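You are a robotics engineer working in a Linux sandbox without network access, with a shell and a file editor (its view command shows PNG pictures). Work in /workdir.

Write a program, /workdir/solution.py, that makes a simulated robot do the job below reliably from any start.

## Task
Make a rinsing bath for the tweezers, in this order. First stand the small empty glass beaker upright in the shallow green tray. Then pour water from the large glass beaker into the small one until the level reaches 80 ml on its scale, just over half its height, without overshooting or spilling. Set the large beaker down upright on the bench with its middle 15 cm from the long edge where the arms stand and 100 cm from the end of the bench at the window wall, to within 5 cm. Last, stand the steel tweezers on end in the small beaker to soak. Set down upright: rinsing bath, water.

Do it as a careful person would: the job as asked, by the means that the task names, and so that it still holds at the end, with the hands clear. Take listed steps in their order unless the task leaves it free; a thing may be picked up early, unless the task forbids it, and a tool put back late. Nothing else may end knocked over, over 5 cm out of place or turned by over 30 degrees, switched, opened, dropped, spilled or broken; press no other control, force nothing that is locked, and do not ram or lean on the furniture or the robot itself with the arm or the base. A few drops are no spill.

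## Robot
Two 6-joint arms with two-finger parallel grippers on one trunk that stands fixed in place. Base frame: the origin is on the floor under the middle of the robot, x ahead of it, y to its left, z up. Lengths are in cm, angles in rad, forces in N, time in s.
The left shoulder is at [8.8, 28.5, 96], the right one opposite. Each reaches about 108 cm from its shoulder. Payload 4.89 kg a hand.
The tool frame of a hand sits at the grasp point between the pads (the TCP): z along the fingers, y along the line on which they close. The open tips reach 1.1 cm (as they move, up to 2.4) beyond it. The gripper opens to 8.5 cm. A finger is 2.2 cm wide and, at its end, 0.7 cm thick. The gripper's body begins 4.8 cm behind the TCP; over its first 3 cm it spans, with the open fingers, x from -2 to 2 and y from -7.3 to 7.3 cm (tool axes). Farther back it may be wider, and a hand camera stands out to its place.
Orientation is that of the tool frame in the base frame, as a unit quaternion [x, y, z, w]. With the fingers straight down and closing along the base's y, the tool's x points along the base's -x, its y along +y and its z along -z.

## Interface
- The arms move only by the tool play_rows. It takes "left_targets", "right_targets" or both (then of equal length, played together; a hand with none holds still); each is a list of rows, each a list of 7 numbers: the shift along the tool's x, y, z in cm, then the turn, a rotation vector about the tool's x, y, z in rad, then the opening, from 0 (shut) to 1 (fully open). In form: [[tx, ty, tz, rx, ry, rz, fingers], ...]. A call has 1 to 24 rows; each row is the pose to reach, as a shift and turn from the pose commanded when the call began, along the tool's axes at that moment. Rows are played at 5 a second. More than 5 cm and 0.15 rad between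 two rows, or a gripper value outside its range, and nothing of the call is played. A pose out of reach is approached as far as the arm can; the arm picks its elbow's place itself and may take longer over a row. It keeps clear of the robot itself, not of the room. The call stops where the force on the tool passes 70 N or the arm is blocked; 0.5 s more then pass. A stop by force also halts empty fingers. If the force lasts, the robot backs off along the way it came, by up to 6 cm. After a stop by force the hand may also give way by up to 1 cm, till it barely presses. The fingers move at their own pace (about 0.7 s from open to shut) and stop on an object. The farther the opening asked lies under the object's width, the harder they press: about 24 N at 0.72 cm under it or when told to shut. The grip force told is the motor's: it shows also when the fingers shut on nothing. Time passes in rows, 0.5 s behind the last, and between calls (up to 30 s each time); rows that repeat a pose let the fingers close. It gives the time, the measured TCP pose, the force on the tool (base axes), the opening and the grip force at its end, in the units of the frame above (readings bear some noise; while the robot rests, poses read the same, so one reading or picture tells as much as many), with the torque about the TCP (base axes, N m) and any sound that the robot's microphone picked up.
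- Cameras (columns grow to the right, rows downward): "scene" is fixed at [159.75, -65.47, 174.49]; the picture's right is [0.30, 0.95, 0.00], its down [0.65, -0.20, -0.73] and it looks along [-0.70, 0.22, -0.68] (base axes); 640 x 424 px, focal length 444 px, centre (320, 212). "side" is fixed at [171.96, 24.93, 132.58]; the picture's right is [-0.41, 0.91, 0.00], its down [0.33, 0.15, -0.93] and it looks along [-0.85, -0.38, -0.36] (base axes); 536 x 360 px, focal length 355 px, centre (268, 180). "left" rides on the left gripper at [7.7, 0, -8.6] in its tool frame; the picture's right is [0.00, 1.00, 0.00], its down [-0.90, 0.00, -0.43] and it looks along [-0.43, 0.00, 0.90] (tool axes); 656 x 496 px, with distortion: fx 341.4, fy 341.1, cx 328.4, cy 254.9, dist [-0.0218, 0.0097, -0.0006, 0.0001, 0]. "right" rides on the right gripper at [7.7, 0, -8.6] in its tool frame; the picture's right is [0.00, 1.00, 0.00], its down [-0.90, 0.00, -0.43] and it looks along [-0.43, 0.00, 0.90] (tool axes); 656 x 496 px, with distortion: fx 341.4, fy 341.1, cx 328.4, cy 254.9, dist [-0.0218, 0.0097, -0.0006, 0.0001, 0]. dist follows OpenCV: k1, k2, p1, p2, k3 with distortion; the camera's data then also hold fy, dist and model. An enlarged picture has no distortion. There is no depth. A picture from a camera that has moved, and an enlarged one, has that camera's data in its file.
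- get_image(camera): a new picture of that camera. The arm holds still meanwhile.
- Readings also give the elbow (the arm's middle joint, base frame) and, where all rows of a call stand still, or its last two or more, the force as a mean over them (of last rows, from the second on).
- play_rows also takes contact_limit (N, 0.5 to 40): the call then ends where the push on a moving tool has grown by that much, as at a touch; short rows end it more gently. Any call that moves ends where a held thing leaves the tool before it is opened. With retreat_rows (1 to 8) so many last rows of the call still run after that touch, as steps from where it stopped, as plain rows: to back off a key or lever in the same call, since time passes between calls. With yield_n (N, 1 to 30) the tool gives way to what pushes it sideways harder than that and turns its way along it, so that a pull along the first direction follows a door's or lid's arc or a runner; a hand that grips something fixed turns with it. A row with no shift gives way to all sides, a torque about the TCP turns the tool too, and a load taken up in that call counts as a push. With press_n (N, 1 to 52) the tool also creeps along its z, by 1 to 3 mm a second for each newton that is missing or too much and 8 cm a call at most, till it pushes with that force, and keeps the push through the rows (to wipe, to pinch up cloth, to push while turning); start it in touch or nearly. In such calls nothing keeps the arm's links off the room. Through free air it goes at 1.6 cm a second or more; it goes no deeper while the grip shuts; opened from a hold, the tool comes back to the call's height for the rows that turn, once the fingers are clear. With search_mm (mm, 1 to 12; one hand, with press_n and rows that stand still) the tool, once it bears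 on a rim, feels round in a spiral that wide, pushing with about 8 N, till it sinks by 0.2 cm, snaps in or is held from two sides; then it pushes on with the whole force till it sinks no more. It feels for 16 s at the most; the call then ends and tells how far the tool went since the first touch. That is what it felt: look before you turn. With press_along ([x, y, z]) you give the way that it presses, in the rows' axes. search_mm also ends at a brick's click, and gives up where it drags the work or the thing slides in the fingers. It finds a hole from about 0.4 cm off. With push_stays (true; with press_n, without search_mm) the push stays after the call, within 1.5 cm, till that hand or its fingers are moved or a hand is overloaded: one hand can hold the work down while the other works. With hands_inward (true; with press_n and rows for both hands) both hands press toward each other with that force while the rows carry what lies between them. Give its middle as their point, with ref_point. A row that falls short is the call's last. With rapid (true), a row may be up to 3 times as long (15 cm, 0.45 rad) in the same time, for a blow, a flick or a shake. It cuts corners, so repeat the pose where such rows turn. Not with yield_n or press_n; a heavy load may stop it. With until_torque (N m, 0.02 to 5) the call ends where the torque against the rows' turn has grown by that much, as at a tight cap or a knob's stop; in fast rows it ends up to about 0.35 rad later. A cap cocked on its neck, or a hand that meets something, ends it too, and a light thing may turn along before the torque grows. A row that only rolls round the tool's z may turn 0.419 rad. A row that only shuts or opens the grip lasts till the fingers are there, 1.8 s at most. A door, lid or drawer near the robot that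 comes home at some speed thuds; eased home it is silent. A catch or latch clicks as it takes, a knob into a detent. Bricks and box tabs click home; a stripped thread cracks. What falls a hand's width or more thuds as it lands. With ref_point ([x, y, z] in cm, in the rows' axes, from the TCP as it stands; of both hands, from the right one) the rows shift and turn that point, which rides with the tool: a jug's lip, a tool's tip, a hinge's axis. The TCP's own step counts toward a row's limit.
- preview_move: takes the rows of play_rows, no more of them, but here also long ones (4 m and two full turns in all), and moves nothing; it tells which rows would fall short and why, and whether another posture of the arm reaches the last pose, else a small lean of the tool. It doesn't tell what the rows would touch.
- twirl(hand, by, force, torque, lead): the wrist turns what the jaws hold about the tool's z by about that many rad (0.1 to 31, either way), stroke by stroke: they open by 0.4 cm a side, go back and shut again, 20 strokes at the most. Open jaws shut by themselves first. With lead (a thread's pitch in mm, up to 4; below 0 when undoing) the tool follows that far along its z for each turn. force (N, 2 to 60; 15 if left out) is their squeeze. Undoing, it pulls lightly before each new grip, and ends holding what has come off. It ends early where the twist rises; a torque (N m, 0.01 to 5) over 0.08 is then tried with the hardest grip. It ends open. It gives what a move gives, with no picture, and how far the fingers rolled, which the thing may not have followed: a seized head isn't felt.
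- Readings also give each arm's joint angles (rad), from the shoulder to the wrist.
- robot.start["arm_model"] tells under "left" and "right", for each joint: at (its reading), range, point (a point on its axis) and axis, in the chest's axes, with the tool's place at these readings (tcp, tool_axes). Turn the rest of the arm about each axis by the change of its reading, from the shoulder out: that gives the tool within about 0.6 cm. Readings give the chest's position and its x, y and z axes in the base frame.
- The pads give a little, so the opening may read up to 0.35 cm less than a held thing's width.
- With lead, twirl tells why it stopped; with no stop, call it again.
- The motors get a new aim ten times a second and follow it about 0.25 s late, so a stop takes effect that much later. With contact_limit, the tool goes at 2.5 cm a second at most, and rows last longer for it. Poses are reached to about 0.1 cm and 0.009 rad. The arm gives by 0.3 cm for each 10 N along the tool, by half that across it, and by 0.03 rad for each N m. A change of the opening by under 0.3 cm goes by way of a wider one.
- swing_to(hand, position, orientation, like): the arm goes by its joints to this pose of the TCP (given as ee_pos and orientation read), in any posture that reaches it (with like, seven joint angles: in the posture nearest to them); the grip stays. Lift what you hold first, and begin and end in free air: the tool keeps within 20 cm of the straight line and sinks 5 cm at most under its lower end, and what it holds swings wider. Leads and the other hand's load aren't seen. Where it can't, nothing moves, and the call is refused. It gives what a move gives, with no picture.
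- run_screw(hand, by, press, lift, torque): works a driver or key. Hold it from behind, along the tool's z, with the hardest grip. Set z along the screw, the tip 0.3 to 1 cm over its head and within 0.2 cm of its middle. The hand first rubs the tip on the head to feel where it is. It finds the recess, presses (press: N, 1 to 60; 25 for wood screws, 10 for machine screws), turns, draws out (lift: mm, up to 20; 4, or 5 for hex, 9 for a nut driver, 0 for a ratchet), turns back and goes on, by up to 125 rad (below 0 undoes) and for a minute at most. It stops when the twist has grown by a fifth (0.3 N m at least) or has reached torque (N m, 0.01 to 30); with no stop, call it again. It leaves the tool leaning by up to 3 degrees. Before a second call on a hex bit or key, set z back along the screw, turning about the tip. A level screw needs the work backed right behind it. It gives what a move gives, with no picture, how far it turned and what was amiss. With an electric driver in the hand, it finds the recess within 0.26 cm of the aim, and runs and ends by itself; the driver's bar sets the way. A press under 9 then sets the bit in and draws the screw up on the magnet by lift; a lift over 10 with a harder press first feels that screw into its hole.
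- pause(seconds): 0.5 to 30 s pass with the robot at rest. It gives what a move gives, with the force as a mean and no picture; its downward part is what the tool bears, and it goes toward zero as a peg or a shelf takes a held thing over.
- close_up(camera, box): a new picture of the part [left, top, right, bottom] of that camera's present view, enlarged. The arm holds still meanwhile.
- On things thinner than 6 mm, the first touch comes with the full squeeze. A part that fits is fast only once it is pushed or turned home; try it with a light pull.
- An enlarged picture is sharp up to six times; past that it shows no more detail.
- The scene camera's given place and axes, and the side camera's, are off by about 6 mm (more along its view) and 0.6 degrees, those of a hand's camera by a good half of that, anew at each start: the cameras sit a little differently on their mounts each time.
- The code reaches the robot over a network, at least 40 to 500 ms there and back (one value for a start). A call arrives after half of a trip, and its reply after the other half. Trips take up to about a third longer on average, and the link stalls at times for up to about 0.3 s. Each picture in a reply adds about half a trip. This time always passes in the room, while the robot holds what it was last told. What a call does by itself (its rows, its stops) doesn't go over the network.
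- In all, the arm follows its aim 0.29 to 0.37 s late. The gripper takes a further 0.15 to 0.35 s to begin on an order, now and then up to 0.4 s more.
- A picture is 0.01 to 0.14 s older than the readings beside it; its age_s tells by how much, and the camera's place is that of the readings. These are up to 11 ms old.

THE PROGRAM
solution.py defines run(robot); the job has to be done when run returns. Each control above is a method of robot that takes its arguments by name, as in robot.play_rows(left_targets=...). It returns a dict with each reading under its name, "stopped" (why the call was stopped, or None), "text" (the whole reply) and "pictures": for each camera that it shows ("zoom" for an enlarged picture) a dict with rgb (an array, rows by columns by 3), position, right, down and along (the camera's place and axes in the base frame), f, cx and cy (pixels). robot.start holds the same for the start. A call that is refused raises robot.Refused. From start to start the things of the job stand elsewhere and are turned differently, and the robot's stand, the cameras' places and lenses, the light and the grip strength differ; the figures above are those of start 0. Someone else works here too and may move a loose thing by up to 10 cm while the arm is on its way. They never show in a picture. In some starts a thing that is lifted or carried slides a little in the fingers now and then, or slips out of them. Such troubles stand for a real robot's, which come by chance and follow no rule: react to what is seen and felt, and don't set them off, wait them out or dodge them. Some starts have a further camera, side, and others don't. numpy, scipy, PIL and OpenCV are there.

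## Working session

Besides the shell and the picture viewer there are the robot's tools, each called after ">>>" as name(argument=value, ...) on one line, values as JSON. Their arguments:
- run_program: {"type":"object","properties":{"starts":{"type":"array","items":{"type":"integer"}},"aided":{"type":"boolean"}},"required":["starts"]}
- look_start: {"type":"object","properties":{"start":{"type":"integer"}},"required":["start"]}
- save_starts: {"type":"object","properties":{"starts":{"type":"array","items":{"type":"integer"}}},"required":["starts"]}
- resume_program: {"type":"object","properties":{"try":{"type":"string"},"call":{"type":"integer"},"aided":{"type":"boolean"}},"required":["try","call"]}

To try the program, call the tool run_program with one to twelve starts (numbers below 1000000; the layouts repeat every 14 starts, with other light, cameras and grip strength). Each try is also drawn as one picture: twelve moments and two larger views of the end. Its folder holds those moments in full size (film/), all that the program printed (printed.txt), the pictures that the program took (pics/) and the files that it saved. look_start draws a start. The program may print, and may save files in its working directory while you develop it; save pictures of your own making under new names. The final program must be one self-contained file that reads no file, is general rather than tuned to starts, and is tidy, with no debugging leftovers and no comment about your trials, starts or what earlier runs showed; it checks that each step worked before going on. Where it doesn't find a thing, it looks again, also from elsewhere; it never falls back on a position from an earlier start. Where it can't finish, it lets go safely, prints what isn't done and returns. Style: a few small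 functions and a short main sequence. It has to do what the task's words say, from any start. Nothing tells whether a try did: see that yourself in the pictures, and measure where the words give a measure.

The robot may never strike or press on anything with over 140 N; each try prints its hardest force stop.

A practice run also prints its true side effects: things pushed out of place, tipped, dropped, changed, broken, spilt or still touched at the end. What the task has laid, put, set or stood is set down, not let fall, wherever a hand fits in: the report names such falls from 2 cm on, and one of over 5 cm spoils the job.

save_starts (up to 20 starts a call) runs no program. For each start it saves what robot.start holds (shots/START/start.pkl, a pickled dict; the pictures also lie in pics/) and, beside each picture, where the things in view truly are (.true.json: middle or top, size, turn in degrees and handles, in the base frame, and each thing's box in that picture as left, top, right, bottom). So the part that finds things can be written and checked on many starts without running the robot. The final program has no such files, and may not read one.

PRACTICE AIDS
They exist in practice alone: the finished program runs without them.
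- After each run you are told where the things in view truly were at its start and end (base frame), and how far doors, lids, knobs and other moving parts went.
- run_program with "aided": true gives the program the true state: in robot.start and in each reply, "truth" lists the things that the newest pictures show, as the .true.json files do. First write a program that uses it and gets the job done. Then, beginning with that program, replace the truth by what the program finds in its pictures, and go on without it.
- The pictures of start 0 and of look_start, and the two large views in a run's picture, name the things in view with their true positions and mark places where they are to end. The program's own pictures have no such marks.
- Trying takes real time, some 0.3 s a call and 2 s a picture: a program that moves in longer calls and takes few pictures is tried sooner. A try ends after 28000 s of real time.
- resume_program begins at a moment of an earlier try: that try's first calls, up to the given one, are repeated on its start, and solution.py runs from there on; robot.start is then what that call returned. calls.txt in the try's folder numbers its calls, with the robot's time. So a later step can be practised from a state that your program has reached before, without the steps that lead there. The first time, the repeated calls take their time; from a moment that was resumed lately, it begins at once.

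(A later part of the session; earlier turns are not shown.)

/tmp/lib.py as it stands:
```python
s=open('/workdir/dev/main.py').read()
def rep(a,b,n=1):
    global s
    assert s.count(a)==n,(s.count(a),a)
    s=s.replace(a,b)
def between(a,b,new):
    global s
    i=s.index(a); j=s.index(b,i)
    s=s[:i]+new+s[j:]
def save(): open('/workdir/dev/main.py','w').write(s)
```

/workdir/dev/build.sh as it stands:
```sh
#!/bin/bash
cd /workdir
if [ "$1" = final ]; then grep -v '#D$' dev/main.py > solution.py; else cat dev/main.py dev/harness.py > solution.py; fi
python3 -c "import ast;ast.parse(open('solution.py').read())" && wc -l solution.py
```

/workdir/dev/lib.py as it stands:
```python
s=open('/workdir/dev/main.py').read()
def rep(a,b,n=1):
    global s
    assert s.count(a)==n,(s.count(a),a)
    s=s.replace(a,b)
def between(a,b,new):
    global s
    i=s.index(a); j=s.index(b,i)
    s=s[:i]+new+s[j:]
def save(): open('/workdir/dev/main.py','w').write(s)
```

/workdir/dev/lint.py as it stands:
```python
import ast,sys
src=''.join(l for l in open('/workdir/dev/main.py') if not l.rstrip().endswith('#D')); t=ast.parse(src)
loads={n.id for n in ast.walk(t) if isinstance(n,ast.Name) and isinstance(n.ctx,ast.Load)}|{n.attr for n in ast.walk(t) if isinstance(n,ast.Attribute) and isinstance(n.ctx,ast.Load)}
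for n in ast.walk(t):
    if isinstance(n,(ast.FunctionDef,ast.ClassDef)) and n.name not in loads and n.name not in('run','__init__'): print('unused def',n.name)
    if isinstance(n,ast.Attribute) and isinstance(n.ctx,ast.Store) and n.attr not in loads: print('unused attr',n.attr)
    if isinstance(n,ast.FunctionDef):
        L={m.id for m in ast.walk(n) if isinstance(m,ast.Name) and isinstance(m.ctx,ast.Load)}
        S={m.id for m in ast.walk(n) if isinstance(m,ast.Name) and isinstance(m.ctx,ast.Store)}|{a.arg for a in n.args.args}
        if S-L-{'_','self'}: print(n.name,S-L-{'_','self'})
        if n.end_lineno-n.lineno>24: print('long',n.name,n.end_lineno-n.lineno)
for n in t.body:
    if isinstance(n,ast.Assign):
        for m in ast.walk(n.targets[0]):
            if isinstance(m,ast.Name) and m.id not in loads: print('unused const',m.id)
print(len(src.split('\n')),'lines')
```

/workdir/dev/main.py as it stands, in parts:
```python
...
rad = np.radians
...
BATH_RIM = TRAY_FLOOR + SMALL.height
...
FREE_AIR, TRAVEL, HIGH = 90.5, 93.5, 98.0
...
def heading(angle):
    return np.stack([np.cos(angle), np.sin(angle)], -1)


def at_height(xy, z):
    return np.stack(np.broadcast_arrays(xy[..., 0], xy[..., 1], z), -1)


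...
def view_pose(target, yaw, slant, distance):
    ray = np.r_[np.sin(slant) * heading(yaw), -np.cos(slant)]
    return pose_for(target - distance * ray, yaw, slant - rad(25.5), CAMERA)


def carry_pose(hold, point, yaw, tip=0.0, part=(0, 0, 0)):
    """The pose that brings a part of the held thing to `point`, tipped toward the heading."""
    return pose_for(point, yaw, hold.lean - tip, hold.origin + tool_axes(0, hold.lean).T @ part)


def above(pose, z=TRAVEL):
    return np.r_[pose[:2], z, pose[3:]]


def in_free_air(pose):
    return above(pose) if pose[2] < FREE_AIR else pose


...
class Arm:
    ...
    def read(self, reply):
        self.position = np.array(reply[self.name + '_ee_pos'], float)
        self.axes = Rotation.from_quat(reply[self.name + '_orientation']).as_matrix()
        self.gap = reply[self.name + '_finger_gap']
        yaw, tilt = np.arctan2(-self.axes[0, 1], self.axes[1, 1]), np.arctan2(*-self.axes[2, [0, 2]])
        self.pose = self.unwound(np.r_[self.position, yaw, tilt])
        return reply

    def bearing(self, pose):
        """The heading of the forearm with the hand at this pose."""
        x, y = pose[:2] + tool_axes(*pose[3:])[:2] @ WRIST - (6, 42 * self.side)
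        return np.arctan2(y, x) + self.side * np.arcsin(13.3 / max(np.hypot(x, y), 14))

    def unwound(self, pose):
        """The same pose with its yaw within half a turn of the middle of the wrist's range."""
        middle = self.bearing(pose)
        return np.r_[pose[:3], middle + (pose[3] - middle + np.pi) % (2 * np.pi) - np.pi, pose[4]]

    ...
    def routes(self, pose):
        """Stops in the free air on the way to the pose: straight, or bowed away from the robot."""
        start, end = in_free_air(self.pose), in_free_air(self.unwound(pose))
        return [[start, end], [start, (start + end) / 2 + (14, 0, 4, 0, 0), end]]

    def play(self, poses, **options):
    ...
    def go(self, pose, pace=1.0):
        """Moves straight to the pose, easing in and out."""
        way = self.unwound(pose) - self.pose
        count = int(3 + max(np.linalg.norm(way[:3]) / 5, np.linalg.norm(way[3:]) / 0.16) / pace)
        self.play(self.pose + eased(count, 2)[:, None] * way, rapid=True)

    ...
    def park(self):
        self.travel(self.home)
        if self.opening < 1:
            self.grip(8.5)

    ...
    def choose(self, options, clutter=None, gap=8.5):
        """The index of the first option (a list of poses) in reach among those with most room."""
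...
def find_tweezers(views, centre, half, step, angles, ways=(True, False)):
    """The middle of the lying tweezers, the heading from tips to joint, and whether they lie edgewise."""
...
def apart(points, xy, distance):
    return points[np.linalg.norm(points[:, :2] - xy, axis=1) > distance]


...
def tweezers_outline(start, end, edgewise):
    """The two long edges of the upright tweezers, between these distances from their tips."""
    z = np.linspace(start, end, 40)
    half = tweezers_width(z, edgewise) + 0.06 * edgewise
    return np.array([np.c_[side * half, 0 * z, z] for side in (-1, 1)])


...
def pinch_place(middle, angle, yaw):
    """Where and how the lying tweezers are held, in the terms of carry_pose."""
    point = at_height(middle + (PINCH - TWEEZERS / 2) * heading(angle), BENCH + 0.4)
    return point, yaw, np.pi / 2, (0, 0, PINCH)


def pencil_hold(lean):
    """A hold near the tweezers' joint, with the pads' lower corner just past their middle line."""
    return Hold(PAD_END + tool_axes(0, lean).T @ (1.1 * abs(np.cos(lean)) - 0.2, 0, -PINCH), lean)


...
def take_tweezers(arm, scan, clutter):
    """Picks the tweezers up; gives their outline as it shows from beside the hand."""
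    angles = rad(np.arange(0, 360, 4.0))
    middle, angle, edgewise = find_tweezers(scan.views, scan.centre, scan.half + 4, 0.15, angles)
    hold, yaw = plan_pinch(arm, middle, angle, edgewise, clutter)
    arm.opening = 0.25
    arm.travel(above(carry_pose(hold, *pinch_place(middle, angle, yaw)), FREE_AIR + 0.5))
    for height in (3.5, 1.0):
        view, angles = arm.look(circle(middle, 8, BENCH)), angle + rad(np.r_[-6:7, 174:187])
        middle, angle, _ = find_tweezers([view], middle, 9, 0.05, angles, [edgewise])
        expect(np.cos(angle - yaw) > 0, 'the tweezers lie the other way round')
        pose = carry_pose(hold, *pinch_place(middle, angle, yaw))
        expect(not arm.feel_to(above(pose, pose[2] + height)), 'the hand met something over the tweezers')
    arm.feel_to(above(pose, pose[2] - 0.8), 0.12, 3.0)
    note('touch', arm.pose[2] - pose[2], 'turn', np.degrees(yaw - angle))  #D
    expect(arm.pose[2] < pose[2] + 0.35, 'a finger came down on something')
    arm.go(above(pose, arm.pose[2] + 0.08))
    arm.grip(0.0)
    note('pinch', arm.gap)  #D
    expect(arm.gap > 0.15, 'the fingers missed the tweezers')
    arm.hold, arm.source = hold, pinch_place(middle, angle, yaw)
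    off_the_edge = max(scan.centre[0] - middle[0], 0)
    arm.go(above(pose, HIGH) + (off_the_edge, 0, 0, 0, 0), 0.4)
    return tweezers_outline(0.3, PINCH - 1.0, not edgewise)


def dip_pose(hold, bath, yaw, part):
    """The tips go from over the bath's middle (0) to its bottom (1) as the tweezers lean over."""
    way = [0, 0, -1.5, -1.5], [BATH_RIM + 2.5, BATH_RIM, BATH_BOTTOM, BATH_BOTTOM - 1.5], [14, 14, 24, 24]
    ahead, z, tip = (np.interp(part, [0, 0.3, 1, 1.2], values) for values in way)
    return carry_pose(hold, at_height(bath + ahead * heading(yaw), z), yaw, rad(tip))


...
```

View /workdir/runs/030_start9/film.png

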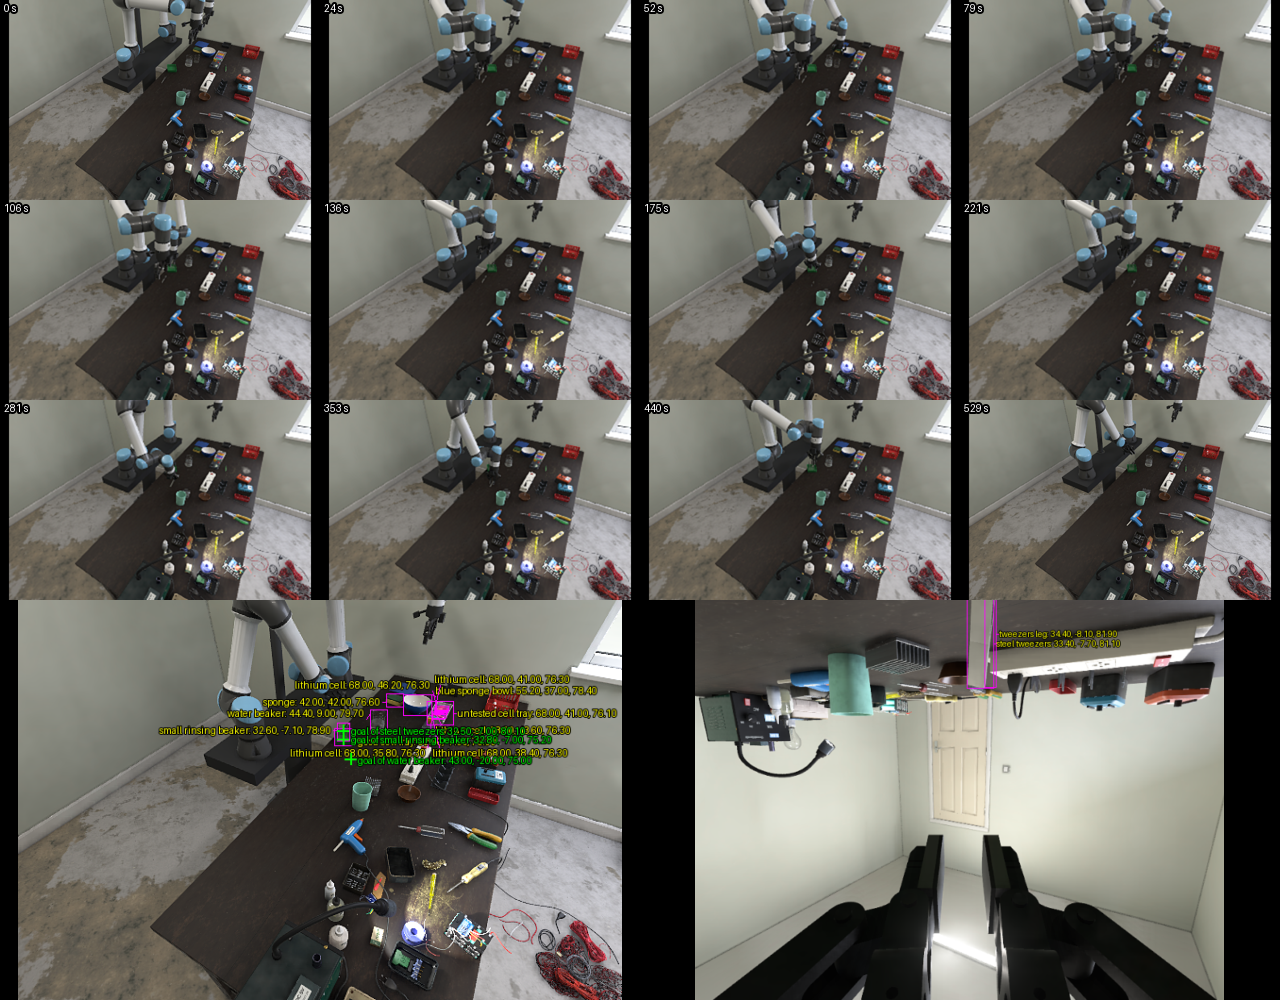

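```bash
cd /workdir; python3 - <<'E'
exec(open('/workdir/dev/lib.py').read())
rep('''        """Stops in the free air on the way to the pose: straight, or bowed away from the robot."""
        start, end = in_free_air(self.pose), in_free_air(self.unwound(pose))
        return [[start, end], [start, (start + end) / 2 + (14, 0, 4, 0, 0), end]]
''','''        """Stops in the free air on the way to the pose: straight, bowed outward, or fingers down."""
        start, end = in_free_air(self.pose), in_free_air(self.unwound(pose))
        steep = [np.r_[stop[:3] + (5, 0, 3), stop[3], min(start[4], end[4], key=abs)] for stop in (start, end)]
        return [[start, end], [start, (start + end) / 2 + (14, 0, 4, 0, 0), end], [start, *steep, end]]
''')
rep('''    off_the_edge = max(scan.centre[0] - middle[0], 0)
    arm.go(above(pose, HIGH) + (off_the_edge, 0, 0, 0, 0), 0.4)
''','''    off_the_edge = above(pose, HIGH) + (max(scan.centre[0] - middle[0], 0), 0, 0, 0, 0)
    off_the_edge[3] += arm.bearing(off_the_edge) - arm.bearing(pose)
    arm.go(off_the_edge, 0.4)
''')
save()
E
python3 dev/lint.py; awk 'length>112' dev/main.py | grep -v '#D$'
cat > dev/reach.py <<'E'
def run(robot):
    rng=np.random.default_rng(int(np.array(robot.start['pictures']['left']['rgb'],float).sum())%100000)
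    left, right = arms = Arm(robot, 'left'), Arm(robot, 'right')
    left.other, right.other = right, left
    for a in arms: a.park()
    log=open('reach.txt','w',buffering=1)
    def can(arm,options,other=None):
        keep=arm.other.pose
        if other is not None: arm.other.pose=arm.other.unwound(other)
        try: return arm.choose(options)
        except Setback: return None
        finally: arm.other.pose=keep
    def view(arm,target,yaws,slant,dist,other=None):
        poses=[view_pose(target,y,slant,dist) for y in yaws]
        i=can(arm,[[p] for p in poses],other)
        return i,(None if i is None else poses[i])
    U=rng.uniform
    for n in range(45):
        edge=rng.choice([28,28,28,33,33,38,63]); sy=-50 if edge==63 else rng.choice([-55,-60,-65])
        bath=np.array([edge+U(4,26 if edge<60 else 18),sy+U(45,62)]); T=np.array([edge+U(1,27 if n%2 else 10),sy+U(0,32)])
        aT=U(-np.pi,np.pi); r={}
        for edgewise in (True,False):
            leans = rad([60, 70, 80, 90, 100] if edgewise else [95, 102])
            grips = [(pencil_hold(lean), aT + turn) for turn in rad([0, 9, -9, 16, -16]) for lean in leans]
            opts=[]
            for h,yaw in grips:
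                p=carry_pose(h, *pinch_place(T, aT, yaw)); opts.append([p])
            i=r['pinch%d'%edgewise]=can(right,opts)
            p=opts[i or 0][0]
            o=above(p, HIGH) + (max(edge+16 - T[0], 0), 0, 0, 0, 0); o[3]+=right.bearing(o)-right.bearing(p)
            r['lift%d'%edgewise]=can(right,[[p,(p+o)/2,o]])
            h=grips[i or 0][0] if edgewise else grips[n%2][0]; yaws=rad([45, 30, 60, 15, 0, -15, 75, 90, -30, 110, 130])
            dips = [[dip_pose(h, bath, yaw, part) for part in (0, 1)] for yaw in yaws]
            j=r['dip%d'%edgewise]=can(right,[[above(d[0],HIGH),*d] for d in dips])
            yaw=yaws[j or 0]; st=dip_pose(h,bath,yaw,0)
            g=right.gap; right.gap=0.4
            r['see%d'%edgewise]=view(left,at_height(bath, BATH_RIM + 3), yaw + rad([-90, -110, -70, -130, 90, 110]), rad(63), 30,above(st,HIGH))[0]
            right.gap=g
        print(repr(dict(edge=int(edge),bath=bath.round(1).tolist(),T=[*T.round(1).tolist(),round(float(np.degrees(aT)))],n=n%2,r={k:(None if v is None else int(v)) for k,v in r.items()})),file=log)
E
(grep -v '#D$' dev/main.py; cat dev/reach.py) > solution.py
```

```text
long calibrate 26
stand_small_beaker {'right'}
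1010 lines
```

>>> run_program(starts=[0,1,2])

```text
start 0: the program ran to its end; ended at 313 s after 1057 calls; force stops 0; side effects: none; picture: runs/031_start0/film.png
truly, at the start (base frame, cm): small rinsing beaker middle [72.1, 36.2, 78.5], turned -121.0 degrees; good cell tray top [75.4, 1.9, 75.2], turned -168.0 degrees; water beaker middle [87.8, 20.9, 79.7], turned -86.0 degrees; bench back strip top [76.0, -50.0, 75.0], turned 90.0 degrees; steel tweezers middle [65.0, -39.6, 75.4], turned 77.0 degrees; good cell tray middle [75.4, 1.9, 76.3], turned -168.0 degrees; tweezers leg middle [65.7, -38.5, 75.4], turned to -0.0 degrees (shut 0.0, open 5.0); sponge middle [77.0, 47.0, 76.6]
truly, at the end (base frame, cm): small rinsing beaker middle [72.1, 36.2, 78.5], turned -121.0 degrees; good cell tray top [75.4, 1.9, 75.2], turned -168.0 degrees; water beaker middle [87.8, 20.9, 79.7], turned -86.0 degrees; bench back strip top [76.0, -50.0, 75.0], turned 90.0 degrees; steel tweezers middle [65.0, -39.6, 75.4], turned 77.0 degrees; sponge middle [77.0, 47.0, 76.6]; tweezers leg middle [65.7, -38.5, 75.4], turned to -0.0 degrees (shut 0.0, open 5.0)
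truly, parts that move: tweezers leg turns from 0 (shut) to 5 (open) degrees: -0 at the start, -0 to -0 on the way, -0 at the end

start 1: the program ran to its end; ended at 307 s after 1069 calls; force stops 0; side effects: none; picture: runs/031_start1/film.png
truly, at the start (base frame, cm): small rinsing beaker middle [54.2, 14.4, 78.5], turned -70.0 degrees; good cell tray top [53.1, -8.6, 75.2], turned -14.0 degrees; water beaker middle [39.0, 6.1, 79.7], turned 114.0 degrees; bench back strip top [41.0, -60.0, 75.0], turned 90.0 degrees; steel tweezers middle [52.1, -43.3, 75.4], turned 96.0 degrees; blue sponge bowl middle [55.2, 32.0, 78.4], turned 90.0 degrees; sliding cell contact middle [66.2, 20.3, 78.5], slid to 0.0 (shut 0.0, open 1.5); mint pen cup middle [59.5, -50.5, 79.6], turned 90.0 degrees; aluminium heat sink middle [59.5, -39.5, 76.4], turned 102.0 degrees; iron plug middle [70.5, -24.5, 79.6], turned 90.0 degrees; load test key middle [70.2, 19.0, 77.8], slid to -0.0 (shut 0.0, open 0.3); tweezers leg middle [52.5, -42.0, 75.4], turned to -0.0 degrees (shut 0.0, open 5.0); cell tester middle [68.2, 15.8, 77.1], turned 90.0 degrees; lithium cell middle [68.0, 28.2, 76.3], turned -180.0 degrees; brown scrap bowl middle [74.0, -36.5, 76.4], turned 90.0 degrees; lithium cell middle [68.0, 30.8, 76.3], turned -180.0 degrees
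truly, at the end (base frame, cm): small rinsing beaker middle [54.2, 14.4, 78.5], turned -70.0 degrees; good cell tray top [53.1, -8.6, 75.2], turned -14.0 degrees; water beaker middle [39.0, 6.1, 79.7], turned 114.0 degrees; bench back strip top [41.0, -60.0, 75.0], turned 90.0 degrees; steel tweezers middle [52.1, -43.3, 75.4], turned 96.0 degrees; mint pen cup middle [59.5, -50.5, 79.6], turned 90.0 degrees; blue sponge bowl middle [55.2, 32.0, 78.4], turned 90.0 degrees; sponge middle [42.0, 37.0, 76.6]; glue gun middle [65.8, -66.6, 76.3], turned 82.0 degrees; glue gun trigger middle [65.6, -66.2, 76.3], turned to -0.0 degrees (shut 0.0, open 20.0); lithium cell middle [68.0, 43.8, 76.3], turned -180.0 degrees; lithium cell middle [68.0, 41.2, 76.3], turned -180.0 degrees; lithium cell middle [68.0, 38.6, 76.3], turned -180.0 degrees; bench rag middle [40.6, 56.3, 75.3], its own corners [[47.6, 48.8, 75.3], [47.9, 62.8, 75.3], [34.1, 63.6, 75.5], [33.7, 49.6, 75.3]], 100% lying open; lithium cell middle [68.0, 36.0, 76.3], turned -180.0 degrees; untested cell tray middle [68.0, 36.0, 76.1], turned 90.0 degrees
truly, parts that move: sliding cell contact slides from 0 (shut) to 15 (open) mm: 0 at the start, 0 to 0 on the way, 0 at the end; load test key slides from 0 (shut) to 3 (open) mm: -0 at the start, -0 to -0 on the way, -0 at the end; tweezers leg turns from 0 (shut) to 5 (open) degrees: -0 at the start, -0 to -0 on the way, -0 at the end; glue gun trigger turns from 0 (shut) to 20 (open) degrees: -0 at the start, -0 to -0 on the way, -0 at the end

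start 2: the program ran to its end; ended at 158 s after 992 calls; force stops 0; side effects: none; picture: runs/031_start2/film.png
truly, at the start (base frame, cm): small rinsing beaker middle [37.8, 19.7, 78.5], turned 115.0 degrees; good cell tray top [40.9, -12.2, 75.2], turned 87.0 degrees; water beaker middle [47.2, 7.6, 79.7], turned 166.0 degrees; bench back strip top [46.0, -60.0, 75.0], turned 90.0 degrees; blue sponge bowl middle [60.2, 32.0, 78.4], turned 90.0 degrees; sliding cell contact middle [71.2, 20.3, 78.5], slid to 0.0 (shut 0.0, open 1.5); sponge middle [47.0, 37.0, 76.6]; lithium cell middle [73.0, 30.8, 76.3], turned 180.0 degrees; lithium cell middle [73.0, 28.2, 76.3], turned 180.0 degrees; lithium cell middle [73.0, 33.4, 76.3], turned 180.0 degrees; lithium cell middle [73.0, 36.0, 76.3], turned -180.0 degrees; lithium cell middle [73.0, 38.6, 76.3], turned -180.0 degrees; untested cell tray middle [73.0, 36.0, 76.1], turned 90.0 degrees; load test key middle [75.2, 19.0, 77.8], slid to -0.0 (shut 0.0, open 0.3); iron plug middle [75.5, -24.5, 79.6], turned 90.0 degrees; lithium cell middle [73.0, 41.2, 76.3], turned 180.0 degrees
truly, at the end (base frame, cm): small rinsing beaker middle [37.8, 19.7, 78.5], turned 115.0 degrees; good cell tray top [40.9, -12.2, 75.2], turned 87.0 degrees; water beaker middle [47.2, 7.6, 79.7], turned 166.0 degrees; bench back strip top [46.0, -60.0, 75.0], turned 90.0 degrees; sponge middle [47.0, 37.0, 76.6]; mint pen cup middle [64.5, -50.5, 79.6], turned 90.0 degrees; blue sponge bowl middle [60.2, 32.0, 78.4], turned 90.0 degrees; bench rag middle [45.7, 56.3, 75.3], its own corners [[52.6, 48.8, 75.3], [53.0, 62.8, 75.3], [39.1, 63.5, 75.5], [38.7, 49.6, 75.3]], 100% lying open; glue gun middle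 [70.7, -66.7, 76.3], turned 82.0 degrees; glue gun trigger middle [70.6, -66.2, 76.3], turned to -0.0 degrees (shut 0.0, open 20.0); lithium cell middle [73.0, 43.8, 76.3], turned -180.0 degrees; lithium cell middle [73.0, 41.2, 76.3], turned 180.0 degrees; lithium cell middle [73.0, 38.6, 76.3], turned -180.0 degrees; lithium cell middle [73.0, 36.0, 76.3], turned -180.0 degrees; untested cell tray middle [73.0, 36.0, 76.1], turned 90.0 degrees; lithium cell middle [73.0, 33.4, 76.3], turned 180.0 degrees
truly, parts that move: sliding cell contact slides from 0 (shut) to 15 (open) mm: 0 at the start, 0 to 0 on the way, 0 at the end; load test key slides from 0 (shut) to 3 (open) mm: -0 at the start, -0 to -0 on the way, -0 at the end; tweezers leg turns from 0 (shut) to 5 (open) degrees: -0 at the start, -0 to -0 on the way, -0 at the end; glue gun trigger turns from 0 (shut) to 20 (open) degrees: -0 at the start, -0 to -0 on the way, -0 at the end
```

```bash
cd /workdir; python3 - <<'E'
import glob,collections
R=[eval(l) for f in glob.glob('runs/031_*/reach.txt') for l in open(f)]
print(len(R))
for k in R[0]['r']: print(k, dict(collections.Counter(r['r'][k] for r in R)))
for r in R:
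    bad=[k for k,v in r['r'].items() if v is None]
    if bad: print(bad,{k:v for k,v in r.items() if k!='r'}, r['r']['pinch1'], r['r']['pinch0'])
E
```

```text
135
pinch1 {4: 9, 0: 99, 10: 1, 3: 10, 2: 6, 5: 2, 1: 4, 14: 2, 15: 1, 7: 1}
lift1 {0: 127, None: 8}
dip1 {9: 2, 0: 120, 7: 4, 3: 1, 1: 1, 6: 2, 2: 4, 5: 1}
see1 {1: 4, 0: 131}
pinch0 {1: 4, 0: 113, None: 10, 3: 1, 2: 3, 5: 2, 4: 2}
lift0 {0: 126, None: 9}
dip0 {9: 4, 6: 22, 0: 74, 2: 23, 7: 12}
see0 {1: 6, 0: 129}
['pinch0', 'lift0'] {'edge': 28, 'bath': [43.8, -10.1], 'T': [29.1, -54.1, -73], 'n': 1} 0 None
['pinch0', 'lift0'] {'edge': 28, 'bath': [44.3, -14.3], 'T': [29.7, -53.7, -16], 'n': 0} 0 None
['lift1'] {'edge': 63, 'bath': [70.7, -3.7], 'T': [83.8, -36.7, -20], 'n': 1} 1 0
['pinch0', 'lift0'] {'edge': 28, 'bath': [37.5, -17.5], 'T': [31.5, -50.1, 18], 'n': 0} 0 None
['lift1'] {'edge': 63, 'bath': [77.7, 1.4], 'T': [87.7, -28.3, 50], 'n': 1} 2 0
['lift1'] {'edge': 63, 'bath': [74.4, 0.4], 'T': [81.2, -42.5, 39], 'n': 1} 0 0
['lift1'] {'edge': 63, 'bath': [75.3, 2.8], 'T': [69.7, -19.3, -40], 'n': 0} 0 0
['lift1'] {'edge': 63, 'bath': [71.3, 10.6], 'T': [72.4, -49.0, 16], 'n': 0} 0 0
['lift1'] {'edge': 33, 'bath': [43.3, -14.2], 'T': [40.8, -53.0, 135], 'n': 1} 2 4
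['pinch0', 'lift0'] {'edge': 28, 'bath': [51.3, -3.5], 'T': [30.5, -42.0, -18], 'n': 0} 0 None
['pinch0'] {'edge': 28, 'bath': [52.3, -1.2], 'T': [31.8, -50.7, -71], 'n': 1} 0 None
['pinch0', 'lift0'] {'edge': 28, 'bath': [37.7, -5.2], 'T': [30.2, -30.9, 16], 'n': 1} 0 None
['pinch0', 'lift0'] {'edge': 28, 'bath': [48.5, -3.9], 'T': [30.8, -51.1, 14], 'n': 0} 0 None
['lift1'] {'edge': 63, 'bath': [70.0, 8.1], 'T': [85.9, -32.4, -44], 'n': 1} 1 0
['pinch0', 'lift0'] {'edge': 28, 'bath': [52.2, -9.6], 'T': [32.5, -38.2, 3], 'n': 0} 0 None
['pinch0', 'lift0'] {'edge': 28, 'bath': [45.1, -18.3], 'T': [30.0, -39.5, 22], 'n': 0} 0 None
['pinch0', 'lift0'] {'edge': 28, 'bath': [49.8, -8.2], 'T': [30.2, -46.3, -2], 'n': 0} 0 None
['lift1'] {'edge': 63, 'bath': [78.4, -4.6], 'T': [79.2, -38.9, 19], 'n': 1} 0 0
```

```bash
cd /workdir; python3 - <<'E'
exec(open('/workdir/dev/lib.py').read())
between("def plan_pinch(","    arm.opening = 0.25\n",'''def lift_pose(arm, pose, scan):
    """High over the pose and well away from the bench's edge, with the wrist turned as before."""
    high = np.r_[max(pose[0], scan.centre[0] - 2), pose[1], HIGH, pose[3:]]
    return high + (0, 0, 0, arm.bearing(high) - arm.bearing(pose), 0)


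def plan_pinch(arm, scan, middle, angle, edgewise, clutter):
    """A hold and its yaw. Flat tweezers stand highest at the pads' corner that is nearer the tips."""
    leans = rad([60, 70, 80, 90, 100] if edgewise else [95, 102])
    grips = [(pencil_hold(lean), angle + turn) for turn in rad([0, 9, -9, 16, -16]) for lean in leans]
    grips.append((pencil_hold(rad(55)), angle))
    poses = [carry_pose(hold, *pinch_place(middle, angle, yaw)) for hold, yaw in grips]
    return grips[arm.choose([[pose, lift_pose(arm, pose, scan), pose] for pose in poses],
                            apart(clutter, middle + 2 * heading(angle), 3.5), 2.1)]


def take_tweezers(arm, scan, clutter):
    """Picks the tweezers up; gives their outline as it shows from beside the hand."""
    angles = rad(np.arange(0, 360, 4.0))
    middle, angle, edgewise = find_tweezers(scan.views, scan.centre, scan.half + 4, 0.15, angles)
    hold, yaw = plan_pinch(arm, scan, middle, angle, edgewise, clutter)
''')
between("    off_the_edge = above","    return tweezers_outline(0.3","    arm.go(lift_pose(arm, pose, scan), 0.4)\n")
save()
E
python3 dev/lint.py; awk 'length>112' dev/main.py | grep -v '#D$'; dev/build.sh
```

```text
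long calibrate 26
stand_small_beaker {'right'}
1016 lines
1088 solution.py
```

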